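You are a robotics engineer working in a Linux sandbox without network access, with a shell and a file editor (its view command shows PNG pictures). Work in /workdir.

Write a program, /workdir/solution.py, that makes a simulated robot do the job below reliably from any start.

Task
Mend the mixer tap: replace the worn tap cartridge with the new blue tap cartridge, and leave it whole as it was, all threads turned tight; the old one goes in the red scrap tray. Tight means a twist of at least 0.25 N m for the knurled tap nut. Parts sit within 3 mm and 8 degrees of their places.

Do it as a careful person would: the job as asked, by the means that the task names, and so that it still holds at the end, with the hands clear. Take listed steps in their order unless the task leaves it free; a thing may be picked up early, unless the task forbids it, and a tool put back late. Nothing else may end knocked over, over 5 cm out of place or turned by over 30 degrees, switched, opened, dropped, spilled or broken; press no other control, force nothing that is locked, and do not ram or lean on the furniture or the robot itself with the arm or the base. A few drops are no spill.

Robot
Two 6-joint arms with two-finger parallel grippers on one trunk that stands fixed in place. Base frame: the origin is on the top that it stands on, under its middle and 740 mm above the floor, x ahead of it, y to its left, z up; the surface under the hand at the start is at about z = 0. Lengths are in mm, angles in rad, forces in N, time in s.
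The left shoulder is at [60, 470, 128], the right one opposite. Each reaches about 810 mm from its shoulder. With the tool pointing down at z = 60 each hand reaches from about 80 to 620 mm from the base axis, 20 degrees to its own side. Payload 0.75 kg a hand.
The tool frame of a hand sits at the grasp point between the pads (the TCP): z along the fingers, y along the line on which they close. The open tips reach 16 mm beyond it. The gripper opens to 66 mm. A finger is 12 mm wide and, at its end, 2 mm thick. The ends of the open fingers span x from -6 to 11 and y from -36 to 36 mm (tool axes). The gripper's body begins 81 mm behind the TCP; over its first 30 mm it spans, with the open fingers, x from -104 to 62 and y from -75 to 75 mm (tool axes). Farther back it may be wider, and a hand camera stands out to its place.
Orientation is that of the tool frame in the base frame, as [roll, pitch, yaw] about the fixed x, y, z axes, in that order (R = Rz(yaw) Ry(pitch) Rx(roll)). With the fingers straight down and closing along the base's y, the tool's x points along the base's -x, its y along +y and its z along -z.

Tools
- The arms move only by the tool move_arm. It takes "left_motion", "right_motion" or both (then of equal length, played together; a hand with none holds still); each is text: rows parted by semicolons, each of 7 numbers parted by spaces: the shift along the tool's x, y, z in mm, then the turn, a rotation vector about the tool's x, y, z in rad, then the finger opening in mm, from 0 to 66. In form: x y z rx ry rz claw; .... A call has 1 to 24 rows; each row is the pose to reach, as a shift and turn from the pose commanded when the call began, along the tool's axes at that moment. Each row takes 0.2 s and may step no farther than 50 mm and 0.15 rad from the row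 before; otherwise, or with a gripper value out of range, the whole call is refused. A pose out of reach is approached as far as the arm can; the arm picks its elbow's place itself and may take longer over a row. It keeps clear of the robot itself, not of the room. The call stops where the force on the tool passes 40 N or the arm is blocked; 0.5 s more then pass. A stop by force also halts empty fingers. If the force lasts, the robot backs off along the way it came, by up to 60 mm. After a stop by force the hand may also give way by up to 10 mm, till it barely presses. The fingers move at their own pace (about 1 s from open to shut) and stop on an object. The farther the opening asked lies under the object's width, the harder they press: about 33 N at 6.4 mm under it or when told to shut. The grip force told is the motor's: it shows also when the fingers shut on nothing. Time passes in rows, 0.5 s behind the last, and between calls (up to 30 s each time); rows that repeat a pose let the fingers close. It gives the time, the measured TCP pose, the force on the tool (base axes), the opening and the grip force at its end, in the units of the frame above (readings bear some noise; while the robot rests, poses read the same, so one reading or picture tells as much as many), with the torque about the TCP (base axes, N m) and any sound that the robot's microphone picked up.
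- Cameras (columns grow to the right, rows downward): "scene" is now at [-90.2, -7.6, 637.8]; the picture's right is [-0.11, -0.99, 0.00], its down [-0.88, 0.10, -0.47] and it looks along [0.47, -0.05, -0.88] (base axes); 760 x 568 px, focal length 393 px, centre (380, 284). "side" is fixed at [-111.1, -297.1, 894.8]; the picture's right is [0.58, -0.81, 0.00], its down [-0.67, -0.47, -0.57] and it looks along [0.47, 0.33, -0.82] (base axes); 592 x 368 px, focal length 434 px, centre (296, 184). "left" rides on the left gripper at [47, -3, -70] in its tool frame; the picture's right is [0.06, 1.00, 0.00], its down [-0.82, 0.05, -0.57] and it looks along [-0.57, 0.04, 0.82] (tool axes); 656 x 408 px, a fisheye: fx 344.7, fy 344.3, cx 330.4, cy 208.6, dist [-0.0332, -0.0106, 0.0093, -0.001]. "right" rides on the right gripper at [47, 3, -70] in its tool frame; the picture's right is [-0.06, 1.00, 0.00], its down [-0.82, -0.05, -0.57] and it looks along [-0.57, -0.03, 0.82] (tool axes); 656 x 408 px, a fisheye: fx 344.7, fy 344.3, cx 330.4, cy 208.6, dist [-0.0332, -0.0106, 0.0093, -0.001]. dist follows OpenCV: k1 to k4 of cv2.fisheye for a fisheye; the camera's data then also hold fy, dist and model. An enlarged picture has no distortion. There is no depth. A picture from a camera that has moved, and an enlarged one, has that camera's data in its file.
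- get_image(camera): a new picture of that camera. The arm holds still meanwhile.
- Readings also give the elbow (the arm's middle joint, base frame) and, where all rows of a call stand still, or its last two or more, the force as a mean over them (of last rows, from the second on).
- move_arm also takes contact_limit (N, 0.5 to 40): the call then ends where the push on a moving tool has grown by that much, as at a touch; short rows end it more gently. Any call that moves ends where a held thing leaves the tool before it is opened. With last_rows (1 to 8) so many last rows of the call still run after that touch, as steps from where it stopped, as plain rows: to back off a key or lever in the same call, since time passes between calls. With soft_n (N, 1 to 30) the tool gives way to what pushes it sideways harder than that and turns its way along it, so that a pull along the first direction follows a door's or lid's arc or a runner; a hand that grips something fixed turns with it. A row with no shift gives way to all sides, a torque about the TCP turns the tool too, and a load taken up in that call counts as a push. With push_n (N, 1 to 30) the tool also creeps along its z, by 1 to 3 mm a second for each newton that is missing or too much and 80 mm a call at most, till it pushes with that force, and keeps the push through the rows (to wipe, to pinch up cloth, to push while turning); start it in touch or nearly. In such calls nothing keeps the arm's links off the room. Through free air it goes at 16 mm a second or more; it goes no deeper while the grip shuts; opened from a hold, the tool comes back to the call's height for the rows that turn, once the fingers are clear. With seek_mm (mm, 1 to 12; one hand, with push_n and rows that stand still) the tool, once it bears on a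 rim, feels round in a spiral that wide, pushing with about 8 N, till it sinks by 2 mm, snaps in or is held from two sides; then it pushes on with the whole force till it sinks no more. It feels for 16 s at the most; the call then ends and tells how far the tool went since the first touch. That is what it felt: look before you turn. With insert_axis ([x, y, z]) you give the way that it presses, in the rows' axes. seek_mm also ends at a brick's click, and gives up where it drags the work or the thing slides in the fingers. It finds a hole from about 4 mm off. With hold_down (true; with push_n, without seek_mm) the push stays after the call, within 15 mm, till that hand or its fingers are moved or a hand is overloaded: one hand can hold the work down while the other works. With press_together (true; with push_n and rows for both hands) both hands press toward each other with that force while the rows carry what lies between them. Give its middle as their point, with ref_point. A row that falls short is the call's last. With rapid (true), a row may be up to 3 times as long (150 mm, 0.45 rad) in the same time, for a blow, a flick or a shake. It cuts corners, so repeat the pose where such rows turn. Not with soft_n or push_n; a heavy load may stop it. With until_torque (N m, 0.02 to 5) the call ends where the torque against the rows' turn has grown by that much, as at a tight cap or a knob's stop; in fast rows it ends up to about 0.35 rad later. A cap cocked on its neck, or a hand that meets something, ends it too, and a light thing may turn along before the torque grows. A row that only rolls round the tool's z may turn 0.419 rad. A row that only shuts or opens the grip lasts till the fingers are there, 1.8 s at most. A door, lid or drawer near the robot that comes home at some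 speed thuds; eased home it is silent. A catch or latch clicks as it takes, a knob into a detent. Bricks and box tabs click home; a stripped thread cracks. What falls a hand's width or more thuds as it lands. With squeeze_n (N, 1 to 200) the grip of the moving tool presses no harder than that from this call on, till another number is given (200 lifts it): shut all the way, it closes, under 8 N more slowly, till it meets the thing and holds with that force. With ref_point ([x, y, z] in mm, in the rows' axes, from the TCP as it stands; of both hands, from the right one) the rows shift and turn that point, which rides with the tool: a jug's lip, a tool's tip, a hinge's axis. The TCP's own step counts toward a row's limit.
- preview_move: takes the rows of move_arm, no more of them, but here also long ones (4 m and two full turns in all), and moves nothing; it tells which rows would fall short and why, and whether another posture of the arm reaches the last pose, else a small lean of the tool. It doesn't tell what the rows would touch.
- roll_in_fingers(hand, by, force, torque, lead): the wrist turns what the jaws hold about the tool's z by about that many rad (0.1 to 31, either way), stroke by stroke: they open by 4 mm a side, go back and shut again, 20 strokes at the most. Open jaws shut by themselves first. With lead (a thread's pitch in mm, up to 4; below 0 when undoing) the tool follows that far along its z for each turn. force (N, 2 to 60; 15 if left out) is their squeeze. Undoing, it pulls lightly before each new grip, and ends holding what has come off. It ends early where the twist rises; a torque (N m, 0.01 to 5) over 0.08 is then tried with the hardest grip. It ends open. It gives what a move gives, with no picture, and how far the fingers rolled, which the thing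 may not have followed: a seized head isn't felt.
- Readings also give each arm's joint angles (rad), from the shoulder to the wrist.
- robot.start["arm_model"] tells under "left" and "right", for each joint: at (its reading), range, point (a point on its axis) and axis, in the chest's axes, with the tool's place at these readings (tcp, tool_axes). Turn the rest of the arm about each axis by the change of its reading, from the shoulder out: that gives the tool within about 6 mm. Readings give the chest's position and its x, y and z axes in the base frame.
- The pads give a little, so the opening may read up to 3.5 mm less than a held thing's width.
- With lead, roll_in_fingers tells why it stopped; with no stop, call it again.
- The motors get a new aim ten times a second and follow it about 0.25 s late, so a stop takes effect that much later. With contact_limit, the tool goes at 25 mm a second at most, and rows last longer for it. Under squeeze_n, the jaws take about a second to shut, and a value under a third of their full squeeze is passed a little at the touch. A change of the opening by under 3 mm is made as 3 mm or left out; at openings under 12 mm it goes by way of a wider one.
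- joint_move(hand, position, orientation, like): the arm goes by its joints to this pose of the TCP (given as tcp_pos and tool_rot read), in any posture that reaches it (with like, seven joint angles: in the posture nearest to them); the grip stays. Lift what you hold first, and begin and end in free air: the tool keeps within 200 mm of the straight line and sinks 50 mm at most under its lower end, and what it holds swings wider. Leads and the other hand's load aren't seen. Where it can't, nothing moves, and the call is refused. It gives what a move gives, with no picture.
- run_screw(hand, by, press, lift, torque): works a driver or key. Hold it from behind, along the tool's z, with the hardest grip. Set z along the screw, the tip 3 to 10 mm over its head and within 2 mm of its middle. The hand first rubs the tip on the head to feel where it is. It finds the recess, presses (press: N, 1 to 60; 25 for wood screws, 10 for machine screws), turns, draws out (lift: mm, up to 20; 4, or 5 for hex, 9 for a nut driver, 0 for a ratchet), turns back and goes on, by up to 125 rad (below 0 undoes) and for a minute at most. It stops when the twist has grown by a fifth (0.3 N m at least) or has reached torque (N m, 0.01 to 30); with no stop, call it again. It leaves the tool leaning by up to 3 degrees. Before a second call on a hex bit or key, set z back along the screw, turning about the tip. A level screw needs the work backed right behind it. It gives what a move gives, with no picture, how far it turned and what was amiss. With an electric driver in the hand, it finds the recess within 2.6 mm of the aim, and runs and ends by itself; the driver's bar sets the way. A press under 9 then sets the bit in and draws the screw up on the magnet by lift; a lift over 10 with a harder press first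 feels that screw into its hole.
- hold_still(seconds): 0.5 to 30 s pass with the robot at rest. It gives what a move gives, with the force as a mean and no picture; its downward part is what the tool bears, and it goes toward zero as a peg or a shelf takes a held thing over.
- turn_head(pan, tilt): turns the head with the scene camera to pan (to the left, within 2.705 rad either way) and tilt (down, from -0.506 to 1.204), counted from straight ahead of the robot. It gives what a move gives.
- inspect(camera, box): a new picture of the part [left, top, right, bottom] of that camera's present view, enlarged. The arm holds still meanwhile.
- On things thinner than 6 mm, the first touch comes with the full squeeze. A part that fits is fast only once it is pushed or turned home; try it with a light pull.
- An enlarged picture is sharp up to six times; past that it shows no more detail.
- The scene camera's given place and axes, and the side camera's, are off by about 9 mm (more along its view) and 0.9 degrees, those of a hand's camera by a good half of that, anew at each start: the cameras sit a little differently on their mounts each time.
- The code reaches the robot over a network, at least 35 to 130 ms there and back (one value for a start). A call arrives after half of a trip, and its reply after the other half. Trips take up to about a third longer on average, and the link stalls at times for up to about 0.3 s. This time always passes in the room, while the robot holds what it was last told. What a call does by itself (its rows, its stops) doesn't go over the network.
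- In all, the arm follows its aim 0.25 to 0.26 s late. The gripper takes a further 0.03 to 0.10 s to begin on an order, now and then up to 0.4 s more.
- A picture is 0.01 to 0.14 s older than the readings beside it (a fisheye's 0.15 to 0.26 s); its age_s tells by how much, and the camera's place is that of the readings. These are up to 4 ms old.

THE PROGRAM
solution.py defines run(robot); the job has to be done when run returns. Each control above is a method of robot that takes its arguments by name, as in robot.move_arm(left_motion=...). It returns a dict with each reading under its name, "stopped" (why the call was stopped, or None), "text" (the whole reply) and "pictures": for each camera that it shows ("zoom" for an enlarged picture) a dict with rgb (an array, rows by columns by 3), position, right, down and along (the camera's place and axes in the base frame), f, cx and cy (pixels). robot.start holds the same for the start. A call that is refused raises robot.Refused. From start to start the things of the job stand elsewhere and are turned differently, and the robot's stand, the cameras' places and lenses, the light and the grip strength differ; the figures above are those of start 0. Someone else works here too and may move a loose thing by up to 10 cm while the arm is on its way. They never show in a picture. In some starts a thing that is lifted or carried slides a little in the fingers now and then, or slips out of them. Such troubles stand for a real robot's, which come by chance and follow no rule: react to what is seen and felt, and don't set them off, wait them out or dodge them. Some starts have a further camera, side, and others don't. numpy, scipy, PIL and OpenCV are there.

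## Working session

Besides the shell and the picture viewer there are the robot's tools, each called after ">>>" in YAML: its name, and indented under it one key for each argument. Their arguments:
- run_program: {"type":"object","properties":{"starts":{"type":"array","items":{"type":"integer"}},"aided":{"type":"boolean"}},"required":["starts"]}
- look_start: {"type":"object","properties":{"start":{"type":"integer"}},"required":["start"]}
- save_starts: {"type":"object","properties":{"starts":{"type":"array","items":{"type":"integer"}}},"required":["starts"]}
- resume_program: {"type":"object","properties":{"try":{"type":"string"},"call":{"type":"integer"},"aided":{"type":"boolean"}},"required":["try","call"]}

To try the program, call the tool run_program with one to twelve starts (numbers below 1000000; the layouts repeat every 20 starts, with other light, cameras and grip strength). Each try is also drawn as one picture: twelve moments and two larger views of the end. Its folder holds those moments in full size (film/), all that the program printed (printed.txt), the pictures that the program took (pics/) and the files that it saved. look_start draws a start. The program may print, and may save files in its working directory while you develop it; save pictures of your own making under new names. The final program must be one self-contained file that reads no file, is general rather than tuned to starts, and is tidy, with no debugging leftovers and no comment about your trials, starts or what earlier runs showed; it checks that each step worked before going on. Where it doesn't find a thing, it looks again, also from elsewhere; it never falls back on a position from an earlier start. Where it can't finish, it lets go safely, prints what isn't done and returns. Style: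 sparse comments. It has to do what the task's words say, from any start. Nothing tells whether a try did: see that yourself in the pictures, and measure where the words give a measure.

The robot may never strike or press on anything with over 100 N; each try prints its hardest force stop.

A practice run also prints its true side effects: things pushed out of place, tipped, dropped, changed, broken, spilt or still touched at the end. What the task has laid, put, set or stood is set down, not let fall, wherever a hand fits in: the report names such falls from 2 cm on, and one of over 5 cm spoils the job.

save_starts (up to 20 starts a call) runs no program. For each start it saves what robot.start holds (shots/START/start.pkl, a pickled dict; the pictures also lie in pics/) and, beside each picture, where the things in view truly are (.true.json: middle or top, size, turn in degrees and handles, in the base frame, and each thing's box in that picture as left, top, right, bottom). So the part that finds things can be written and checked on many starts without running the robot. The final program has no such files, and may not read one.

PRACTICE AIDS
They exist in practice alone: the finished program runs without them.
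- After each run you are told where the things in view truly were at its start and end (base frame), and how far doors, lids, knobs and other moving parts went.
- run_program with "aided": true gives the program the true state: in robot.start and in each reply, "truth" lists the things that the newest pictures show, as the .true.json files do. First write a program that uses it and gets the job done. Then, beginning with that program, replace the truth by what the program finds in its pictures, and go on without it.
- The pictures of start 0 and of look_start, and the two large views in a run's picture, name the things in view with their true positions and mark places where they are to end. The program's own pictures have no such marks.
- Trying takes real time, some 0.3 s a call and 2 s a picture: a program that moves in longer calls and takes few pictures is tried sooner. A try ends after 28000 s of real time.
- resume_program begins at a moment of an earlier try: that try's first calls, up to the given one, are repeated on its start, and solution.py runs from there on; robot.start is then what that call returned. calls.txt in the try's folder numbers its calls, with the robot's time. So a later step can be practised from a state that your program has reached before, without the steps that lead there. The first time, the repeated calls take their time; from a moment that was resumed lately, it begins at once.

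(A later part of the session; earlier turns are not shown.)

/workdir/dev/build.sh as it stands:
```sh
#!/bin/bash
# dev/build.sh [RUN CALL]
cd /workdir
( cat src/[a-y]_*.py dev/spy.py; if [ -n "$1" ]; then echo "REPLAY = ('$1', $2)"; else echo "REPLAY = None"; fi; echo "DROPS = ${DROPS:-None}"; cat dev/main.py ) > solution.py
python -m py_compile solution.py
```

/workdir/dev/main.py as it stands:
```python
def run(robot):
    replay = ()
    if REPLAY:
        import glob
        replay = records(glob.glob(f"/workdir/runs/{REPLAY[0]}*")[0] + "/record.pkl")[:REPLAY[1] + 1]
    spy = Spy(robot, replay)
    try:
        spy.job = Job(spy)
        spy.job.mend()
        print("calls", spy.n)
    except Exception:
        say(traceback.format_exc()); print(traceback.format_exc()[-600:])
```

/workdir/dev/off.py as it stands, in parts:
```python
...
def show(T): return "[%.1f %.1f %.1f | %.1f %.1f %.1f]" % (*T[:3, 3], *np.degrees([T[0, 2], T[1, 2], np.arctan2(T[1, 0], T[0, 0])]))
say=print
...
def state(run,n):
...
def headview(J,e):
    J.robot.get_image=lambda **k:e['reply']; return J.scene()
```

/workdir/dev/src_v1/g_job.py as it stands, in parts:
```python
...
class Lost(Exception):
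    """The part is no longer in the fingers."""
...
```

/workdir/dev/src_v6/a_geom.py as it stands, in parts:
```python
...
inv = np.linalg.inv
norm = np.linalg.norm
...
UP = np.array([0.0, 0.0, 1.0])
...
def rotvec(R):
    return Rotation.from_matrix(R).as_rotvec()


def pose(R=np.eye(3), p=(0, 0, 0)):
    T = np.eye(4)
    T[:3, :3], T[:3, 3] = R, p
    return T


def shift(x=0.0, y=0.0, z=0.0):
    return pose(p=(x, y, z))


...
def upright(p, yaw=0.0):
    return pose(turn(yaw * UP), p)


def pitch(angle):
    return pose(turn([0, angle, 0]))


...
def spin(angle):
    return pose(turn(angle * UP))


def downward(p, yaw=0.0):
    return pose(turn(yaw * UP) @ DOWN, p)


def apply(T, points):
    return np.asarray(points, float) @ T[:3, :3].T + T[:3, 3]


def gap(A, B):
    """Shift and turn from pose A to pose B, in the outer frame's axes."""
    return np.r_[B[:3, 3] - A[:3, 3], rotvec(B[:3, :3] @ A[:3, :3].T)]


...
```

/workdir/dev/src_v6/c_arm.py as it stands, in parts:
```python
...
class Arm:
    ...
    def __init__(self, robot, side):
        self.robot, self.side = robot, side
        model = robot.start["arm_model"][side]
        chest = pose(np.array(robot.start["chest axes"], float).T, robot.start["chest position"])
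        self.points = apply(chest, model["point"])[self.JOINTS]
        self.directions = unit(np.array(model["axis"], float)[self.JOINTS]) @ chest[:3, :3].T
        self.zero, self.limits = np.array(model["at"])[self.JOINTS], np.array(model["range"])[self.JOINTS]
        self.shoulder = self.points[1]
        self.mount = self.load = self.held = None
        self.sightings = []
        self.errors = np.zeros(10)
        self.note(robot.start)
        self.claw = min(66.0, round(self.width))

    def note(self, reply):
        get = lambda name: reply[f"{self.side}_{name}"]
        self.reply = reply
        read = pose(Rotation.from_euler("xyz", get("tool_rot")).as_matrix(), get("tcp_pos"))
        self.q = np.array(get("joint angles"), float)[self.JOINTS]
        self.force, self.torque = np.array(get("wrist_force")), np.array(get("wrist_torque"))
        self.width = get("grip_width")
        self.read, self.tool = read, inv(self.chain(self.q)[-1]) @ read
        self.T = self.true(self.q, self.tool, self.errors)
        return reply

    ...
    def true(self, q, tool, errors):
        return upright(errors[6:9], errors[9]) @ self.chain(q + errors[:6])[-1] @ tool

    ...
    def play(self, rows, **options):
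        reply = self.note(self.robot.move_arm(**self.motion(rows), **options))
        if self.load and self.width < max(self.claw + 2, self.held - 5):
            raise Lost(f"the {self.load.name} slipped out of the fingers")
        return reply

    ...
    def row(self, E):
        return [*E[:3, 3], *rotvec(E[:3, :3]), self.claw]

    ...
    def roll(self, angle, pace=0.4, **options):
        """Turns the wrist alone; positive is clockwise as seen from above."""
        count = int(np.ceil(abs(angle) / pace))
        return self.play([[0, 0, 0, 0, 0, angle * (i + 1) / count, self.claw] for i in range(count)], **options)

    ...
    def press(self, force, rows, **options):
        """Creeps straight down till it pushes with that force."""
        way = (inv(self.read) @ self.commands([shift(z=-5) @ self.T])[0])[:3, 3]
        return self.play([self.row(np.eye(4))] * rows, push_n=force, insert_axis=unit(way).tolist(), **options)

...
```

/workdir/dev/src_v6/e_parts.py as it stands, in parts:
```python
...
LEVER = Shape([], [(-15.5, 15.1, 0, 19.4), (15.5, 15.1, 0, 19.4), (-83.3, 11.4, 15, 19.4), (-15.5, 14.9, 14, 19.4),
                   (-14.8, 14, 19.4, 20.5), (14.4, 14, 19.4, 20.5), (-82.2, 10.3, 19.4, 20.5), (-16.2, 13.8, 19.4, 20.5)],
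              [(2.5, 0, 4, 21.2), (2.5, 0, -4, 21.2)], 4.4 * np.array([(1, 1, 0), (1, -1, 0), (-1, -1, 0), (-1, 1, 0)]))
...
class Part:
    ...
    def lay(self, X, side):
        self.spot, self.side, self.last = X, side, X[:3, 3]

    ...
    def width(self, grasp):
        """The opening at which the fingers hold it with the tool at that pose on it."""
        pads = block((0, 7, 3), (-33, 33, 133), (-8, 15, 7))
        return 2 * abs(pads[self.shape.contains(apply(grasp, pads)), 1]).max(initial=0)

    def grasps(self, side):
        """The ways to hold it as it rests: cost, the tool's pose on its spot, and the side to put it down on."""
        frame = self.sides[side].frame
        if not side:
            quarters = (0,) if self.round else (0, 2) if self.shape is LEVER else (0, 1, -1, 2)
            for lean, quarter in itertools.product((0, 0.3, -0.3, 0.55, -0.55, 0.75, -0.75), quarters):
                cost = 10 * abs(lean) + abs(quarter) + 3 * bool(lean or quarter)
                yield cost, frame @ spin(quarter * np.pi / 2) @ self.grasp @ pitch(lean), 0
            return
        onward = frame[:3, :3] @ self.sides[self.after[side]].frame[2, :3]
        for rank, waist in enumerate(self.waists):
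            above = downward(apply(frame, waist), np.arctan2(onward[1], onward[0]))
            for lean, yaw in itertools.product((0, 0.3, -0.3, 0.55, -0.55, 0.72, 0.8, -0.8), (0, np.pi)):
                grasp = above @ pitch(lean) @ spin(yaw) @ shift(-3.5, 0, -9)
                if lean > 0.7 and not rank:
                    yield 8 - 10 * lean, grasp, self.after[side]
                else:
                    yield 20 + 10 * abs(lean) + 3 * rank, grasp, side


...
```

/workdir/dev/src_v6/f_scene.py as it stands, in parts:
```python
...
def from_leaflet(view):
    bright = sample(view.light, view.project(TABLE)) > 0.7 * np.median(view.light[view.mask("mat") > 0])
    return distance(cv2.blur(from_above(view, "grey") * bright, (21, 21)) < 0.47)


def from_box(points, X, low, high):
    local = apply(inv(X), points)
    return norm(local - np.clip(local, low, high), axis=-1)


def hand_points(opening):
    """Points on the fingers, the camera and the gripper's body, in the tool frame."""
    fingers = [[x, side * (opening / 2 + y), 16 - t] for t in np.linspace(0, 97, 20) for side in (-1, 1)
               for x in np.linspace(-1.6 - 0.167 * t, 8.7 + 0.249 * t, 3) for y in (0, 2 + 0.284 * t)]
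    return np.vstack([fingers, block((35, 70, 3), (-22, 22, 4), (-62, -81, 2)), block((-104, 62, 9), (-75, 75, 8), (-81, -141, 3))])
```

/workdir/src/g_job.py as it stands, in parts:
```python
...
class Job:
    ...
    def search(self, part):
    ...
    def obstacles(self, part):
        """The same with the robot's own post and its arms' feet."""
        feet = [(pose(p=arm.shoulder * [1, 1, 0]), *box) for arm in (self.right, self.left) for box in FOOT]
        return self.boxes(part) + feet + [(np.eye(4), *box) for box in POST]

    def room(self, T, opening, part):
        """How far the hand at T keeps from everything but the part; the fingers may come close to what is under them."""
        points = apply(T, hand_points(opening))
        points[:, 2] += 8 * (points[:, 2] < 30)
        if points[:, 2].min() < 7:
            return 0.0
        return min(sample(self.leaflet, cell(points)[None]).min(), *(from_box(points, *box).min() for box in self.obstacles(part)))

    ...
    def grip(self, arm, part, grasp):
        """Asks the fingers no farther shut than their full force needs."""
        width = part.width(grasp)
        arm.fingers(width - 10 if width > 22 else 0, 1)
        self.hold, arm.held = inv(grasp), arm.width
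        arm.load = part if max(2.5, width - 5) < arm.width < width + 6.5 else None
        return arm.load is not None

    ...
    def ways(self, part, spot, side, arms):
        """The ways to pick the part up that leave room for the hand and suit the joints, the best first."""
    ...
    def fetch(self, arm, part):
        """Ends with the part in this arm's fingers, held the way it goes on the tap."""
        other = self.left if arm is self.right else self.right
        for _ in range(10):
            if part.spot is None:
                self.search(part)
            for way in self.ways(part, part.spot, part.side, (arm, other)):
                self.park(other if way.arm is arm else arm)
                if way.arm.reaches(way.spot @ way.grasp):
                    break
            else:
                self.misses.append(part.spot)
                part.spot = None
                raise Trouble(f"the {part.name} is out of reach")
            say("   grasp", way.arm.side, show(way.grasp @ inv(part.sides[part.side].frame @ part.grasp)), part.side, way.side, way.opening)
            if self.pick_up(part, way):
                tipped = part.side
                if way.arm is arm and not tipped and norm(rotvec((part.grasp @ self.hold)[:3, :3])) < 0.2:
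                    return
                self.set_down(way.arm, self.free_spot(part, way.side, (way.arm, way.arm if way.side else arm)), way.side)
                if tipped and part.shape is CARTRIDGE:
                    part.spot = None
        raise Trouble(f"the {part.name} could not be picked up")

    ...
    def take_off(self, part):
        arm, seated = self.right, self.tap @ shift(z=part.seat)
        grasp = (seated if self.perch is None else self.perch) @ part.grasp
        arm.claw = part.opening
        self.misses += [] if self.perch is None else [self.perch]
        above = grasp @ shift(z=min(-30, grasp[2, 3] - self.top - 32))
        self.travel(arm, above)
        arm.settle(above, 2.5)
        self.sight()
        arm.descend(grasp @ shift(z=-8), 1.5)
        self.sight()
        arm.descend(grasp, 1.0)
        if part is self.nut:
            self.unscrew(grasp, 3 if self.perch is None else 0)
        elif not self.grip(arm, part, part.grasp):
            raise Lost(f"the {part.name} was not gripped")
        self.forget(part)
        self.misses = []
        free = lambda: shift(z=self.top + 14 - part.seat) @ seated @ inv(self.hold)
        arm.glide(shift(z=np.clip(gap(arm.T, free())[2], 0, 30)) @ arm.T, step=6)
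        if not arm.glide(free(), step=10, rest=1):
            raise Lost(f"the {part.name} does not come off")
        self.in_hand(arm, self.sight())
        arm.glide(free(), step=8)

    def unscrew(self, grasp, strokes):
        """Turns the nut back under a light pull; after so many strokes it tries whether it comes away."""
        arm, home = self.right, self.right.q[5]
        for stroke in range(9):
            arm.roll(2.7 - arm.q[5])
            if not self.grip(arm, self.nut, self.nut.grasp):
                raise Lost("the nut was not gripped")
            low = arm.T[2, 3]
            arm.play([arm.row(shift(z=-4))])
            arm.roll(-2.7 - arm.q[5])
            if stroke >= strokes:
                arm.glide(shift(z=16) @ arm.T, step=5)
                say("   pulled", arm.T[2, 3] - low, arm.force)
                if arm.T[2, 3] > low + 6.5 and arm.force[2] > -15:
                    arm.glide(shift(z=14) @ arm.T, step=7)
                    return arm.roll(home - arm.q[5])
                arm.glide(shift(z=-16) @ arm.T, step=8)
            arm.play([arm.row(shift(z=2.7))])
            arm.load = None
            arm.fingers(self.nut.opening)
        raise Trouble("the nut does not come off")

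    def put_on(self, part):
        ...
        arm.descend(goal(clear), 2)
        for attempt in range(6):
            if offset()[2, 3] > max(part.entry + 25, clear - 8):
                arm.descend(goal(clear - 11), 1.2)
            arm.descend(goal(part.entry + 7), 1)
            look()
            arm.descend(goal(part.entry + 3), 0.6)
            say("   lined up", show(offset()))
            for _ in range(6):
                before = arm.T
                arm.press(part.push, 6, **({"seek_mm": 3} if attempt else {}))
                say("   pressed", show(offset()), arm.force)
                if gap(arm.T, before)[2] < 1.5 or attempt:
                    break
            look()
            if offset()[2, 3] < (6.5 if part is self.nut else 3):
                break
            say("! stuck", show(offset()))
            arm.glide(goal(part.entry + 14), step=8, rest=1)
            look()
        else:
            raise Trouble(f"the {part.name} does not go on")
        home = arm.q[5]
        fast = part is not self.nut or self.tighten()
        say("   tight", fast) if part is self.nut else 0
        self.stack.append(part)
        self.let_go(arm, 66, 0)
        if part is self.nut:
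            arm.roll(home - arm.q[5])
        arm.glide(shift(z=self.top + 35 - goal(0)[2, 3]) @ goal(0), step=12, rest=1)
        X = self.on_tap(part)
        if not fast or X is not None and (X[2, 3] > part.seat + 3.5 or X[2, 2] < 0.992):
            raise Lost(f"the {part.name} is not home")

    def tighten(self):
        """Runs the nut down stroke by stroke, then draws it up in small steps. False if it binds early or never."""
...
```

```bash
cd /workdir && grep -n "stopped in row" runs/021_start40/log.txt runs/021_start34/log.txt | grep -v "torque grew" | cut -c1-60; n=$(grep -n "stopped in row" runs/021_start40/log.txt | grep -v "torque grew" | head -1 | cut -d: -f1); sed -n "$((n-22)),$((n+8))p" runs/021_start40/log.txt | sed 's/  */ /g' | cut -c1-230
```

```text
runs/021_start40/log.txt:833:  #621 t=918.4 r 2 [ 0.  0.  0.
runs/021_start34/log.txt:224:  #181 t=219.7 r 14 [ 0.   0.  
runs/021_start34/log.txt:230:  #186 t=226.9 r 6 [ 0.    0.  
 #602 t=899.3 r 18 [ 62.22 -11.92 -25.21 -0.42 -0.18 1.82 46. ] p=[154.1, -236.5, 123.4] w=47.4 g=0.1 F=[0.0, 0.0, -2.6] T=[-0.18, -0.04, -0.05] 
 #603 t=902.6 r 14 [-11.06 -2.67 52.05 -0.22 0.08 1.29 46. ] p=[179.5, -227.3, 85.0] w=47.4 g=0.1 F=[-0.3, 1.4, 3.0] T=[-0.14, 0.05, -0.06] 
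 #604 t=903.4 r 1 [-0.63 -4.86 6.77 0.01 -0.01 -0. 46. ] p=[180.1, -231.0, 78.1] w=47.4 g=0.1 F=[0.1, 0.8, 2.6] T=[-0.13, 0.09, -0.03] 
 #605 pic {'camera': 'right', 'box': [110, 0, 550, 240]}
 on table lever [205.2 -229.4 0.3 | 0.1 0.3 1.8] 0.74 TRUE c=166 -224 7 foot=-13 yaw=2 tilt=11
 #606 t=906.1 r 2 [ 0.54 -2.78 19.33 0.01 -0. -0.01 46. ] p=[182.6, -232.9, 59.0] w=47.4 g=0.0 F=[0.2, 1.1, 2.6] T=[-0.12, 0.07, -0.07] 
 #607 t=906.9 r 1 [-0.38 -0.35 7.16 0. 0. -0. 46. ] p=[184.5, -233.7, 51.1] w=47.4 g=0.0 F=[0.8, 1.8, 2.7] T=[-0.13, 0.06, -0.07] 
 #608 t=907.6 r 1 [-0.03 0.55 3.06 -0. -0. 0.01 46. ] p=[186.0, -233.0, 48.5] w=47.4 g=0.1 F=[-0.1, 0.5, 2.6] T=[-0.13, 0.1, -0.07] 
 #609 t=908.4 r 1 [ 0.85 -0.22 2.2 -0. 0. -0.01 46. ] p=[185.4, -233.3, 46.2] w=47.4 g=0.0 F=[0.8, 0.5, 2.4] T=[-0.13, 0.04, 0.0] 
 #610 pic {'camera': 'right', 'box': [110, 0, 550, 240]}
 on table lever [204.8 -229.4 0.3 | -0.1 0.5 1.7] 0.64 TRUE c=166 -224 7 foot=-13 yaw=2 tilt=11
 #611 t=910.2 r 2 [-0.17 -0.35 13.16 0.01 -0. -0. 46. ] p=[186.1, -232.8, 33.5] w=47.4 g=0.1 F=[0.8, 0.7, 2.5] T=[-0.14, 0.06, -0.08] 
 #612 t=911.0 r 1 [-2.08 -0.61 7.5 0. -0.01 0.01 46. ] p=[188.8, -232.6, 26.7] w=47.4 g=0.0 F=[0.4, 1.4, 2.5] T=[-0.19, 0.08, -0.07] 
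 #613 t=911.8 r 1 [-0.86 -0.81 4.32 -0. -0. 0.01 46. ] p=[190.7, -232.4, 21.7] w=47.4 g=0.0 F=[0.1, 0.1, 2.6] T=[-0.19, 0.03, -0.04] 
 #614 t=912.6 r 1 [ 0.03 -1.03 2.04 -0. 0. -0. 46. ] p=[191.6, -234.1, 19.8] w=47.4 g=0.1 F=[0.0, 2.3, 3.2] T=[-0.16, 0.04, -0.05] 
 #615 pic {'camera': 'right', 'box': [110, 0, 550, 240]}
 on table lever [205.4 -228.4 -0.4 | 0.6 0.5 2.4] 0.55 TRUE c=166 -224 7 foot=-13 yaw=2 tilt=11
 #616 t=913.9 r 1 [-0.19 1.87 0.86 0. 0.02 -0.01 46. ] p=[190.8, -236.2, 16.4] w=47.4 g=0.1 F=[-1.4, -1.5, 3.1] T=[-0.13, 0.03, 0.01] 
 #617 t=914.7 r 1 [-1.54 4.06 0.06 -0.01 -0.01 -0. 46. ] p=[191.5, -235.2, 16.4] w=46.4 g=0.0 F=[-4.6, -9.5, 8.9] T=[0.26, 0.07, 0.14] 
 #618 t=915.5 r 1 [-0.97 3. 0.07 -0.01 -0.01 0.02 46. ] p=[191.9, -233.4, 16.6] w=48.3 g=3.1 F=[-5.0, -8.3, 12.5] T=[-0.53, 0.21, -0.12] 
 #619 t=916.7 r 1 [-0.6 1.2 -0.01 -0.01 -0. -0.01 46. ] p=[192.1, -233.6, 16.5] w=46.8 g=5.0 F=[-7.5, -11.7, 15.6] T=[-0.48, 0.21, -0.14] 
 #620 t=917.5 r 1 [-0.38 1.38 -0.01 -0.01 -0. -0.01 46. ] p=[192.1, -232.9, 16.5] w=46.9 g=5.4 F=[-8.0, -12.1, 18.2] T=[-0.78, 0.31, -0.22] 
 #621 t=918.4 r 2 [ 0. 0. 0. 0. 0. 0. 20.] p=[193.9, -232.1, 16.6] w=31.3 g=33.6 F=[0.5, 0.6, -0.4] T=[0.04, -0.07, 0.07] stopped in row 1 (right hand): the force on the tool passed its limit at 40 N (the readings are from after t
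 #622 t=920.1 r 6 [ -4.44 1.34 -29.51 -0. 0. -0. 20. ] p=[191.0, -236.1, 40.8] w=31.3 g=32.9 F=[0.0, 0.0, -6.1] T=[0.14, -0.11, 0.08] 
 #623 pic {'camera': 'right', 'box': [110, 0, 550, 240]}
 in hand lever [-0.7 0.1 2.5 | 0.3 0.0 -0.3] 0.53 at [-151.6 -89.5 27.0 | -10.2 1.4 2.4] TRUE c=-191 -86 32 foot=12 yaw=1 tilt=10 [0.53]
 #624 t=923.8 r 13 [-180.85 96.21 -151.38 -0.04 0.17 0.01 20. ] p=[348.1, -149.3, 226.4] w=31.3 g=32.6 F=[-5.1, -4.9, -4.5] T=[0.09, -0.17, 0.0] 
 #625 pic {'camera': 'right', 'box': [110, 0, 550, 240]}
 sight NO BOARD tool [1.6 -0.8 224.8 | -0.4 -0.7 0.2]
 in hand lever [0.2 0.1 2.7 | -2.0 -0.1 -1.0] 0.57 at [-0.1 -0.5 210.5 | -2.3 -0.8 -0.8] TRUE c=-37 0 222 foot=211 yaw=-1 tilt=1 [0.57]
 #626 t=925.1 r 1 [-1.33 0.68 2.28 0.02 0.04 -0.01 20. ] p=[349.2, -148.8, 224.6] w=31.3 g=32.8 F=[-5.4, -5.0, -4.8] T=[0.07, -0.15, -0.03] 
```

```bash
cd /workdir && n=$(grep -n "stopped in row" runs/021_start34/log.txt | grep -v "torque grew" | head -1 | cut -d: -f1); sed -n "$((n-34)),$((n+22))p" runs/021_start34/log.txt | sed 's/  */ /g' | grep -v " pic " | cut -c1-200
```

```text
 #154 t=183.1 r 1 [ 0. 0. 2.7 0. 0. 0. 39. ] p=[347.7, -150.1, 139.4] w=47.6 g=29.3 F=[2.4, 4.5, 0.8] T=[-0.54, 0.09, -0.03] 
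 #155 t=184.0 r 1 [ 0. 0. 0. 0. 0. 0. 65.] p=[347.6, -150.2, 139.2] w=64.7 g=0.1 F=[2.6, 2.4, 1.6] T=[-0.12, 0.11, -0.01] 
 #156 t=187.4 r 14 [ 0. 0. 0. 0. 0. 5.39 65. ] p=[347.7, -150.6, 139.1] w=64.7 g=0.0 F=[-0.4, -0.8, 0.5] T=[0.08, -0.06, -0.01] 
 #157 t=188.8 r 2 [ 0. 0. 0. 0. 0. 0. 39.] p=[347.8, -150.8, 139.1] w=48.9 g=33.0 F=[2.1, 1.6, 1.0] T=[-0.06, -0.02, 0.04] 
 #158 t=189.5 r 1 [ 0. 0. -4. 0. 0. 0. 39.] p=[347.8, -150.8, 139.2] w=48.9 g=32.5 F=[2.7, 3.0, -6.2] T=[0.09, -0.18, -0.01] 
 #159 t=192.9 r 14 [ 0. 0. 0. 0. 0. -5.4 39. ] p=[347.2, -150.6, 140.6] w=48.9 g=32.7 F=[1.8, 2.4, -1.1] T=[0.13, -0.11, -0.02] 
 #160 t=194.7 r 6 [ -0.37 -0.68 -15.97 0. -0. -0. 39. ] p=[346.2, -151.9, 150.8] w=48.9 g=32.8 F=[-1.0, -1.0, -5.1] T=[0.15, -0.05, -0.02] 
 pulled 11.744882509653536 [-1. -1. -5.1]
 #161 t=195.6 r 2 [ -0.51 -0.47 -13.98 0. -0. -0. 39. ] p=[345.9, -152.1, 161.5] w=48.9 g=33.2 F=[1.2, 1.1, -4.6] T=[0.13, 0.0, 0.02] 
 #162 t=198.1 r 9 [ 0. 0. 0. 0. 0. 3.51 39. ] p=[346.2, -152.1, 164.9] w=48.9 g=32.9 F=[1.2, 1.0, -2.1] T=[-0.06, -0.01, 0.01] 
! DROP nut [-1.6 -1.7 170.6 | -1.2 -1.0 -179.9] -0.0
 #163 t=200.5 r 8 [ 0.29 0.1 -6.17 -0. 0. -0. 39. ] p=[345.7, -152.0, 171.9] w=39.0 g=0.2 F=[1.4, 2.4, -2.7] T=[-0.05, -0.03, -0.01] 
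! RECOVER nut the nut slipped out of the fingers [-1.9 -1.8 171.4 | -1.2 -0.9 179.9]
 #164 t=201.8 r 2 [ 0. 0. 0. 0. 0. 0. 66.] p=[345.8, -151.8, 172.4] w=66.0 g=0.0 F=[-0.8, 0.0, -2.6] T=[0.07, -0.11, 0.02] 
 #165 t=202.8 r 2 [ 0.1 -0.2 0.51 0. 0. -0. 66. ] p=[345.9, -151.7, 172.8] w=66.0 g=0.2 F=[-0.7, 0.0, -2.6] T=[0.11, -0.1, 0.0] 
 #166 t=205.2 r 9 [ 3.46 1.36 -77.93 0. -0. -0.01 66. ] p=[345.8, -153.6, 256.0] w=66.0 g=0.1 F=[-4.0, -3.8, -4.4] T=[0.07, -0.13, 0.02] 
 #167 t=206.2 r 2 [-1.8 3.18 0.22 -0.01 -0.01 -0.01 66. ] p=[347.4, -151.0, 257.6] w=66.0 g=0.0 F=[-0.6, 0.0, 0.3] T=[-0.11, 0.05, 0.0] 
 sight jump [ 0.59 -0.47 -1.8 ] tool [0.4 -1.1 255.3 | 0.0 -0.2 -0.1]
 SEATED nut [0.3 0.0 3.4 | 0.6 0.0 -0.0] 0.72 TRUE c=0 0 135 foot=121 yaw=-47 tilt=0
 #169 t=207.8 r 3 [-2.51 -0.24 42.95 0. 0.01 0. 65. ] p=[349.5, -147.9, 217.1] w=66.0 g=0.0 F=[1.6, 2.1, 2.6] T=[-0.14, 0.05, -0.04] 
 sight jump [0.05 0.17 0.85] tool [2.5 2.0 215.6 | 0.1 -0.2 0.2]
 #171 t=210.0 r 7 [-0.33 -3.67 53.14 0. 0.01 0.01 65. ] p=[348.3, -149.4, 167.1] w=66.0 g=0.1 F=[1.4, 0.7, 2.1] T=[-0.14, 0.05, 0.0] 
 #172 t=210.8 r 1 [-0.4 -0.7 10.21 0. 0.01 0.01 65. ] p=[348.2, -150.0, 157.4] w=66.0 g=0.0 F=[1.8, 0.6, 2.3] T=[-0.16, 0.05, 0.04] 
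 #173 t=211.5 r 1 [-0.31 0.1 4.53 0.01 0.01 0. 65. ] p=[348.1, -149.6, 152.0] w=66.0 g=0.1 F=[-0.7, 0.4, 2.5] T=[-0.11, 0.05, 0.01] 
 #174 t=212.3 r 1 [-0.35 -0.21 2.09 -0. -0.01 -0. 65. ] p=[348.9, -149.1, 149.7] w=66.0 g=0.1 F=[1.1, 1.5, 2.7] T=[-0.03, 0.13, 0.01] 
 sight jump [-0.85 0.28 0.69] tool [0.8 0.9 148.9 | 0.9 -0.0 -0.1]
 #176 t=213.3 r 1 [-0.51 -1.1 5.46 0. -0. -0. 65. ] p=[348.0, -149.7, 144.3] w=66.0 g=0.1 F=[0.5, 1.2, 3.1] T=[-0.05, 0.15, -0.02] 
 #177 t=214.1 r 1 [-1.25 -0.37 2.04 0. -0.01 -0. 65. ] p=[349.9, -150.5, 140.9] w=66.0 g=0.1 F=[1.4, 1.1, 2.4] T=[-0.06, 0.09, 0.0] 
 #178 t=215.6 r 5 [ 0. 0. 0. 0. 0. 1.89 65. ] p=[349.8, -151.0, 140.4] w=66.0 g=0.0 F=[0.4, 0.0, 2.2] T=[-0.04, 0.09, 0.01] 
 #179 t=216.8 r 2 [ 0. 0. 0. 0. 0. 0. 39.] p=[348.3, -149.5, 140.2] w=47.6 g=28.5 F=[-0.3, -0.6, 3.1] T=[0.0, 0.2, 0.05] 
 #180 t=217.6 r 1 [ 0. 0. -4. 0. 0. 0. 39.] p=[348.3, -149.5, 140.2] w=47.6 g=28.4 F=[-0.2, 1.4, -2.9] T=[0.22, -0.05, 0.05] 
 #181 t=219.7 r 14 [ 0. 0. 0. 0. 0. -5.4 39. ] p=[335.2, -156.6, 138.6] w=43.2 g=30.3 F=[1.9, 2.3, 1.8] T=[0.17, 0.22, 0.04] stopped in row 9 (right hand): the force on the tool passed its limit at 40
 #182 t=222.0 r 6 [ 1.29 0.46 -15.94 -0. 0. -0. 39. ] p=[333.6, -157.9, 146.5] w=42.6 g=19.9 F=[0.2, -1.2, -4.1] T=[0.13, -0.02, 0.0] 
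 pulled 6.353687034124221 [ 0.2 -1.2 -4.1]
 #183 t=223.0 r 2 [-1.58 -0.35 15.92 0. -0. 0. 39. ] p=[335.7, -155.7, 141.8] w=42.6 g=20.2 F=[1.7, 2.0, 5.3] T=[-0.1, 0.14, 0.0] 
 #184 t=223.8 r 1 [ 0. 0. 2.7 0. 0. 0. 39. ] p=[334.5, -156.6, 139.3] w=42.6 g=20.0 F=[-0.9, -2.0, 5.7] T=[-0.03, 0.06, 0.01] 
 #185 t=224.9 r 1 [ 0. 0. 0. 0. 0. 0. 65.] p=[335.4, -155.9, 138.9] w=64.5 g=0.0 F=[1.1, -0.1, 1.9] T=[-0.1, 0.11, -0.01] 
 #186 t=226.9 r 6 [ 0. 0. 0. 0. 0. 2.36 65. ] p=[336.8, -138.9, 135.3] w=65.0 g=0.6 F=[1.3, -1.4, -1.6] T=[-0.14, -0.07, 0.01] stopped in row 6 (right hand): the force on the tool passed its limit at 
 #187 t=228.8 r 2 [ 0. 0. 0. 0. 0. 0. 39.] p=[346.3, -139.3, 135.0] w=44.7 g=32.9 F=[8.9, 1.4, -3.8] T=[0.14, -0.18, 0.22] 
 #188 t=229.5 r 1 [ 0. 0. -4. 0. 0. 0. 39.] p=[346.3, -139.3, 135.0] w=44.7 g=32.9 F=[10.2, 3.3, -9.6] T=[0.24, -0.38, 0.18] 
 #189 t=232.7 r 13 [ 0. 0. 0. 0. 0. -4.96 39. ] p=[354.3, -147.7, 141.1] w=44.5 g=31.6 F=[10.5, -1.5, -1.8] T=[-0.17, 0.12, -0.05] 
 #190 t=234.5 r 6 [ -0.12 -0.65 -15.98 0. -0. -0. 39. ] p=[351.3, -147.0, 149.7] w=44.5 g=31.1 F=[9.3, -1.0, -5.6] T=[0.12, -0.2, 0.0] 
 pulled 14.772005086092122 [ 9.3 -1. -5.6]
 #191 t=235.4 r 2 [ -0.29 -0.52 -13.99 0. -0. -0. 39. ] p=[348.2, -146.5, 161.2] w=44.5 g=31.7 F=[5.6, -3.3, -6.3] T=[0.02, -0.12, 0.05] 
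 #192 t=237.8 r 9 [ 0. 0. 0. 0. 0. 3.49 39. ] p=[338.1, -140.9, 163.1] w=44.5 g=30.9 F=[-0.4, -4.4, -3.2] T=[0.06, -0.06, -0.01] 
 #193 t=239.8 r 7 [ 1.73 0.37 -29.95 -0. 0. -0. 39. ] p=[332.4, -134.4, 190.3] w=44.5 g=31.6 F=[-0.9, -0.5, -4.7] T=[0.13, -0.12, -0.02] 
 #194 t=241.8 r 7 [-13.69 -16.05 -25.89 -0.02 -0.04 0.04 39. ] p=[347.6, -149.1, 215.1] w=44.5 g=31.6 F=[0.8, 0.7, -3.2] T=[0.13, -0.04, 0.0] 
 sight jump [ 0.3 0.31 -1.4 ] tool [0.0 1.4 212.9 | 0.6 -0.4 0.2]
 in hand nut [12.5 -0.0 7.1 | -2.1 -0.5 0.0] 0.7 at [11.9 1.5 199.9 | -1.6 -1.0 0.2] TRUE c=11 1 215 foot=200 yaw=-44 tilt=2 [0.12, 0.7]
 #196 t=243.4 r 2 [11.41 -1.25 5.59 0.02 0.03 0.01 39. ] p=[340.0, -150.1, 215.8] w=44.5 g=31.4 F=[6.1, 5.6, 0.8] T=[0.05, -0.11, 0.0] 
 spot [120.0 -148.0 0.0 | 0.0 0.0 -0.8] 141.89163194164743
 #198 t=247.6 r 15 [232.3 -10.34 188.8 0.03 0.02 0.02 39. ] p=[99.6, -152.8, 41.9] w=44.5 g=31.5 F=[-0.4, -0.2, 2.8] T=[-0.11, -0.02, 0.07] 
```

```bash
cd /workdir && cp -r src dev/src_v7 && python - <<'E'
import re
def sub(f,a,b):
    s=open(f).read(); assert s.count(a)==1,(f,a,s.count(a)); open(f,'w').write(s.replace(a,b))
A,G,P='src/c_arm.py','src/g_job.py','src/e_parts.py'
sub(A,'''        self.sightings = []
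''','''        self.sightings, self.sounds = [], ""
''')
sub(A,'''        self.width = get("grip_width")
''','''        self.width = get("grip_width")
        self.sounds += "".join(re.findall(r"heard: .*", reply["text"]))
''')
sub(G,'''            for _ in range(6):
                before = arm.T
                arm.press(part.push, 6, **({"seek_mm": 3} if attempt else {}))
                say("   pressed", show(offset()), arm.force)
                if gap(arm.T, before)[2] < 1.5 or attempt:
                    break
''','''            if attempt:
                arm.press(part.push, 6, seek_mm=3)
            for _ in range(6):
                before = arm.T
                arm.press(part.push, 6)
                say("   pressed", show(offset()), arm.force)
                if gap(arm.T, before)[2] < 1.5:
                    break
''')
sub(G,'''        home = arm.q[5]
        fast = part is not self.nut or self.tighten()
        say("   tight", fast) if part is self.nut else 0
''','''        home, snapped = arm.q[5], arm.sounds.rfind("snap") > arm.sounds.rfind("pop")
        fast = self.tighten() if part is self.nut else snapped or part is not self.lever
        say("   fast" if fast else "! NOT FAST", part.name)
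''')
sub(G,'''            self.unscrew(grasp, 3 if self.perch is None else 0)
''','''            self.unscrew(4 if self.perch is None else 0)
''')
sub(G,'''    def unscrew(self, grasp, strokes):
        """Turns the nut back under a light pull; after so many strokes it tries whether it comes away."""
        arm, home = self.right, self.right.q[5]
        for stroke in range(9):
            arm.roll(2.7 - arm.q[5])
            if not self.grip(arm, self.nut, self.nut.grasp):
                raise Lost("the nut was not gripped")
            low = arm.T[2, 3]
            arm.play([arm.row(shift(z=-4))])
            arm.roll(-2.7 - arm.q[5])
            if stroke >= strokes:
''','''    def unscrew(self, least):
        """Turns the nut back under a light pull; from the least number of strokes on, it tries whether it comes away."""
        arm, home = self.right, self.right.q[5]
        for stroke in range(bool(least), 10):
            if stroke:
                arm.roll(2.7 - arm.q[5])
            if not self.grip(arm, self.nut, self.nut.grasp):
                raise Lost("the nut was not gripped")
            low = arm.T[2, 3]
            arm.play([arm.row(shift(z=-4))])
            if stroke and arm.roll(-2.7 - arm.q[5])["stopped"]:
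                raise Lost("the nut does not turn freely")
            if stroke >= least:
''')
sub(G,'''                tipped = part.side
                if way.arm is arm and not tipped and norm(rotvec((part.grasp @ self.hold)[:3, :3])) < 0.2:
''','''                tipped, askew = part.side, gap(np.eye(4), part.grasp @ self.hold)
                if way.arm is arm and not tipped and norm(askew[:3]) < 18 and norm(askew[3:]) < 0.2:
''')
sub(P,'''                yield cost, frame @ spin(quarter * np.pi / 2) @ self.grasp @ pitch(lean), 0
            return
''','''                yield cost, frame @ spin(quarter * np.pi / 2) @ self.grasp @ pitch(lean), 0
                if self.shape is LEVER:
                    yield cost + 12, frame @ pose(p=self.waists[1]) @ spin(quarter * np.pi / 2) @ downward(9 * UP) @ pitch(lean), 0
            return
''')
E
cat dev/w6.py; cat dev/off.py; grep -n "RECOVER\|search lever\|grasp" runs/021_start32/log.txt | cut -c1-200 | head -12
```

```text
exec(open('/workdir/dev/off.py').read())
for run,side,X in (('018_start4',3,upright([25.8,-80.1,0],np.radians(-14.6))),('018_start10',1,upright([104.3,-154.3,0],np.radians(93)))):
    log=open(glob.glob(f'/workdir/runs/{run}*')[0]+'/log.txt').read()
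    i=log.index('RECOVER lever'); n=int(re.findall(r'#(\d+) pic \{\'camera\': \'scene\'\}',log[i:])[0])
    R,J,T,origin=state(run,n); part=J.lever; J.stack=J.stack[:4]
    v=headview(J,R[n]); J.leaflet=from_leaflet(v); print(show(J.tap),J.right.limits.ravel())
    for cost,g,after in part.grasps(side):
        w=part.width(inv(part.sides[side].frame)@g); P=apply(X@g,hand_points(w+10)); P[:,2]+=8*(P[:,2]<30)
        d=[from_box(P,*b).min() for b in J.obstacles(part)]
        if sorted(d)[1]>1 or 1: print(round(cost),after,show(X@g),'low %.0f'%P[:,2].min(),[k for k,x in enumerate(d) if x<1],J.right.posture(X@g) is not None) if len([x for x in d if x<1])<2 and cost<35 else 0
# offline: replays a run up to a call with the run's own solution, then hands its state to the current code
exec(open('/workdir/dev/lib.py').read())
def show(T): return "[%.1f %.1f %.1f | %.1f %.1f %.1f]" % (*T[:3, 3], *np.degrees([T[0, 2], T[1, 2], np.arctan2(T[1, 0], T[0, 0])]))
say=print
KEYS = {"lever": "mixer lever", "dome": "chrome dome", "ring": "hot limit ring", "nut": "knurled tap nut", "worn cartridge": "worn tap cartridge", "blue cartridge": "blue tap cartridge"}
def state(run,n):
    R=rec(run); st=R[0]; T={}
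    for t in st['truth']:
        if 'centre' in t: T[t['name']]=t
    origin=np.array(T['chrome dome']['centre'])*[1,1,0]
    for e in R[1:n+1]:
        for t in e['reply'].get('truth') or []:
            if 'centre' in t: T[t['name']]=t
    class Rb:
        start=st
        def true(s,p,tap=None):
            t=T[KEYS[p.name]]; c=np.array(t['centre'])-origin+(0 if tap is not None else J.tap[:3,3])
            return "TRUE c=%.0f %.0f %.0f foot=%.0f yaw=%.0f tilt=%.0f" % (*c, t["foot_top_z"][0], (t["yaw"] + 270) % 360 - 180, t["tilt"])
    J=Job(Rb()); J.tap=R[n]['tap']; J.tray=J.tap@shift(-30,330)
    # head correction
    e=next(e for e in R[1:] if e['name']=='inspect' and e['kw']['camera']=='scene'); w=R[e['n']-1]
    J.robot.get_image=lambda **k:w['reply']; J.robot.inspect=lambda **k:e['reply']
    import io,contextlib
    with contextlib.redirect_stdout(io.StringIO()): J.find_tap(J.scene())
    return R,J,T,origin
def headview(J,e):
    J.robot.get_image=lambda **k:e['reply']; return J.scene()
58:! RECOVER lever the lever slipped out of the fingers [-54.6 -38.7 220.8 | 5.7 -1.6 177.4]
71:search lever [ 215.44 -296.47   20.  ] 0.02 0.55 0.13 0.35 0.22 0.28 [253.3 -262.6 0.0 | 0.0 0.0 46.8] TRUE c=233 -290 7 foot=-13 yaw=48 tilt=11
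73:search lever [ 106.25 -573.77   20.  ] 0.02 0.12 0.12 0.14 0.11 0.09 [116.7 -545.5 0.0 | 0.0 0.0 -84.8] TRUE c=233 -290 7 foot=-13 yaw=48 tilt=11
75:search lever [ 142.7 -619.6   20. ] 0.02 0.07 0.14 0.13 0.16 0.14 [122.0 -645.4 0.0 | 0.0 0.0 -69.4] TRUE c=233 -290 7 foot=-13 yaw=48 tilt=11
80:search lever [ 219.17 -275.62   20.  ] 0.02 0.59 0.10 0.31 0.24 0.38 [252.9 -247.7 0.0 | 0.0 0.0 47.8] TRUE c=233 -290 7 foot=-13 yaw=48 tilt=11
82:! RECOVER lever the lever is out of reach [18.3 -350.3 296.5 | -0.6 0.8 -179.5]
95:search lever [ 247.5  -248.82   20.  ] 0.02 0.28 0.12 0.34 0.12 0.17 [281.0 -256.5 0.0 | 0.0 0.0 -139.7] TRUE c=233 -290 7 foot=-13 yaw=48 tilt=11
97:search lever [ 215.23 -296.44   20.  ] 0.02 0.53 0.09 0.35 0.28 0.27 [253.4 -262.6 0.0 | 0.0 0.0 46.8] TRUE c=233 -290 7 foot=-13 yaw=48 tilt=11
99:search lever [ 105.27 -573.8    20.  ] 0.02 0.11 0.11 0.15 0.15 0.15 [148.7 -623.0 0.0 | 0.0 0.0 -69.4] TRUE c=233 -290 7 foot=-13 yaw=48 tilt=11
101:search lever [  68.81 -566.45   20.  ] 0.02 0.13 0.15 0.15 0.10 0.13 [79.2 -553.6 0.0 | 0.0 0.0 15.1] TRUE c=233 -290 7 foot=-13 yaw=48 tilt=11
103:search lever [ 141.83 -614.3    20.  ] 0.02 0.12 0.14 0.14 0.18 0.14 [128.4 -569.7 0.0 | 0.0 0.0 110.7] TRUE c=233 -290 7 foot=-13 yaw=48 tilt=11
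105:! RECOVER lever the lever is out of reach [15.3 -348.5 298.1 | 0.2 0.5 -179.8]
```

```bash
cd /workdir && python - <<'E'
def sub(f,a,b):
    s=open(f).read(); assert s.count(a)==1,(f,a,s.count(a)); open(f,'w').write(s.replace(a,b))
A,G,P='src/c_arm.py','src/g_job.py','src/e_parts.py'
sub(A,'''        self.sightings, self.sounds = [], ""
''','''        self.sightings, self.snapped = [], False
''')
sub(A,'''        self.sounds += "".join(re.findall(r"heard: .*", reply["text"]))
''','''        if heard := re.search(r"heard: .*(snap|pop)", reply["text"]):
            self.snapped = heard[1] == "snap"
''')
sub(G,'''        home, snapped = arm.q[5], arm.sounds.rfind("snap") > arm.sounds.rfind("pop")
        fast = self.tighten() if part is self.nut else snapped or part is not self.lever
''','''        home = arm.q[5]
        fast = self.tighten() if part is self.nut else arm.snapped or part is not self.lever
''')
sub(G,'''            if offset()[2, 3] < (6.5 if part is self.nut else 3):
''','''            if arm.snapped or offset()[2, 3] < (6.5 if part is self.nut else 3):
''')
E
cat > dev/x1.py <<'E'
exec(open('/workdir/dev/off.py').read())
run='021_start32'
log=open(glob.glob(f'/workdir/runs/{run}*')[0]+'/log.txt').read()
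i=log.index('RECOVER lever'); n=int(re.findall(r'#(\d+) pic \{\'camera\': \'scene\'\}',log[i:])[0])
R,J,T,origin=state(run,n); part=J.lever; J.stack=J.stack[:4]
v=headview(J,R[n]); J.leaflet=from_leaflet(v)
print(re.findall(r'search blue.*',log)[-1], J.robot.true(J.new))
m=re.findall(r'search blue.*\[([-\d.]+) ([-\d.]+) 0.0 \| 0.0 0.0 ([-\d.]+)\]',log)[-1]
J.new.lay(upright([float(m[0]),float(m[1]),0],np.radians(float(m[2]))),0)
X=upright([253.3,-262.6,0],np.radians(46.8))
for w in list(J.ways(part,X,0,(J.right,J.left)))[:6]: print(w.arm.side,show(w.grasp),w.opening,w.side, J.room(X@w.grasp,w.opening,part))
for cost,g,after in part.grasps(0):
    w=part.width(inv(part.sides[0].frame)@g); P=apply(X@g,hand_points(w+10)); P[:,2]+=8*(P[:,2]<30)
    print(round(cost),w,show(X@g),'low %.0f'%P[:,2].min(),[k for k,b in enumerate(J.obstacles(part)) if from_box(P,*b).min()<1])
E
python dev/x1.py
```

```text
Traceback (most recent call last):
  File "/workdir/dev/x1.py", line 5, in <module>
    R,J,T,origin=state(run,n); part=J.lever; J.stack=J.stack[:4]
                 ~~~~~^^^^^^^
  File "<string>", line 19, in state
  File "<string>", line 871, in __init__
AttributeError: 'Rb' object has no attribute 'Refused'
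```

```bash
cd /workdir && sed -i 's/^        start=st$/        start=st; Refused=RuntimeError/' dev/off.py && python dev/x1.py
```

```text
search blue cartridge [ 262.33 -274.67   20.  ] 0.02 0.75 0.12 [268.8 -279.0 0.0 | 0.0 0.0 116.8] TRUE c=270 -280 40 foot=0 yaw=113 tilt=0 TRUE c=282 -301 40 foot=0 yaw=119 tilt=0
right [-44.5 0.0 21.1 | 11.4 0.0 180.0] 43.0 0 18.56159812771481
right [-44.5 0.0 21.1 | 11.4 0.0 180.0] 37.0 0 18.926810061702554
right [-44.5 0.0 21.1 | -5.7 0.0 180.0] 42.0 0 6.430217478399896
right [-44.5 0.0 21.1 | -5.7 0.0 180.0] 36.0 0 5.554906504007166
0 30.0 [252.3 -263.6 20.1 | 7.8 8.3 -133.2] low 11 [4]
12 27.0 [222.9 -295.0 21.1 | 7.8 8.3 -133.2] low 12 []
5 30.0 [249.6 -266.5 19.3 | 7.8 8.3 46.8] low 11 [4]
17 27.0 [222.9 -295.0 21.1 | 7.8 8.3 46.8] low 13 []
6 30.0 [252.3 -263.6 20.1 | -3.9 -4.2 -133.2] low 12 [4]
18 26.0 [222.9 -295.0 21.1 | -3.9 -4.2 -133.2] low 13 []
8 30.0 [249.6 -266.5 19.3 | 18.8 20.0 46.8] low 13 [4]
20 28.0 [222.9 -295.0 21.1 | 18.8 20.0 46.8] low 14 [6]
6 30.0 [252.3 -263.6 20.1 | 18.8 20.0 -133.2] low 10 [4]
18 27.0 [222.9 -295.0 21.1 | 18.8 20.0 -133.2] low 11 []
8 30.0 [249.6 -266.5 19.3 | -3.9 -4.2 46.8] low 11 [4]
20 27.0 [222.9 -295.0 21.1 | -3.9 -4.2 46.8] low 12 [4]
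8 30.0 [252.3 -263.6 20.1 | -13.4 -14.3 -133.2] low 13 [4]
20 26.0 [222.9 -295.0 21.1 | -13.4 -14.3 -133.2] low 14 [4]
10 30.0 [249.6 -266.5 19.3 | 26.7 28.5 46.8] low 15 [4]
22 28.0 [222.9 -295.0 21.1 | 26.7 28.5 46.8] low 16 [5, 6]
8 30.0 [252.3 -263.6 20.1 | 26.7 28.5 -133.2] low 11 [4]
20 27.0 [222.9 -295.0 21.1 | 26.7 28.5 -133.2] low 11 []
10 30.0 [249.6 -266.5 19.3 | -13.4 -14.3 46.8] low 9 [4]
22 27.0 [222.9 -295.0 21.1 | -13.4 -14.3 46.8] low 11 [4]
10 30.0 [252.3 -263.6 20.1 | -20.5 -21.8 -133.2] low 14 [4]
22 26.0 [222.9 -295.0 21.1 | -20.5 -21.8 -133.2] low 15 [4]
12 30.0 [249.6 -266.5 19.3 | 31.9 34.0 46.8] low -10 [4, 5]
24 28.0 [222.9 -295.0 21.1 | 31.9 34.0 46.8] low -8 [5, 6]
10 30.0 [252.3 -263.6 20.1 | 31.9 34.0 -133.2] low 7 [4]
22 28.0 [222.9 -295.0 21.1 | 31.9 34.0 -133.2] low 8 []
12 30.0 [249.6 -266.5 19.3 | -20.5 -21.8 46.8] low 9 [4]
24 27.0 [222.9 -295.0 21.1 | -20.5 -21.8 46.8] low 11 [4]
```

```bash
cd /workdir && DROPS='{"all":0.15}' dev/build.sh && cat dev/odd.sh
```

```text
#!/bin/bash
# the unusual lines of a run
f=$(ls -d /workdir/runs/$1* | head -1)/log.txt
python - "$f" <<'P'
import re,sys
last={}
for l in open(sys.argv[1]):
    l=re.sub(r'\s+',' ',l).strip().replace('[ ','[').replace('np.float64','').replace('the commanded pose is now the measured one','')
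    show=False
    if l.startswith(('TAKE','PUT','SCRAP')): head=l; print('  >',l[:3]+l[l.find(' ',5):] if ' ' in l else l,end=''); nl=True; continue
    m=re.match(r'in hand (.*?) \[(.*?)\] ([\d.]+)',l)
    if m:
        v=[float(x) for x in m[2].replace('|','').split()]; q=float(m[3]); o=last.get(m[1]); last[m[1]]=v
        show=q<0.5 or (o is None or abs(o[2]-v[2])+abs(o[0]-v[0])>3) and (max(abs(v[0]),abs(v[2]))>8 or abs(v[3])>5)
    m=re.match(r'on table .*?\] ([\d.]+)',l)
    if m: show=float(m[1])<0.55
    if l.startswith(('search','twists','tight F','NO ','!')): show=True
    if l.startswith('grasp') and '[0.0 0.0 0.0 | 0.0 0.0 0.0]' not in l.replace('-0.0','0.0'): show=True
    if l.startswith('preview') and 'body' in l: show=True
    if l.startswith('#') and re.search('stopped|reach|heard|went',l) and not re.search('heard: (pop|snap)$|torque grew',l): show=True; l=re.sub(r' g=.*? T=\[.*?\]','',l)
    m=re.match(r'SEATED .*?\[(.*?)\] ([\d.]+)',l)
    if m:
        v=[float(x) for x in m[1].replace('|','').split()]; show=abs(v[2])>2 or float(m[2])<0.55
    if re.match(r'\S*(Trouble|Lost|Error)',l): show=True
    if 'since the first touch' in l: show=False
    if l.startswith('search blue') and 'head' not in dir(): show=False
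    if show: print('\n',l[:int(__import__('os').environ.get('W',210))],end='')
print()
P
```

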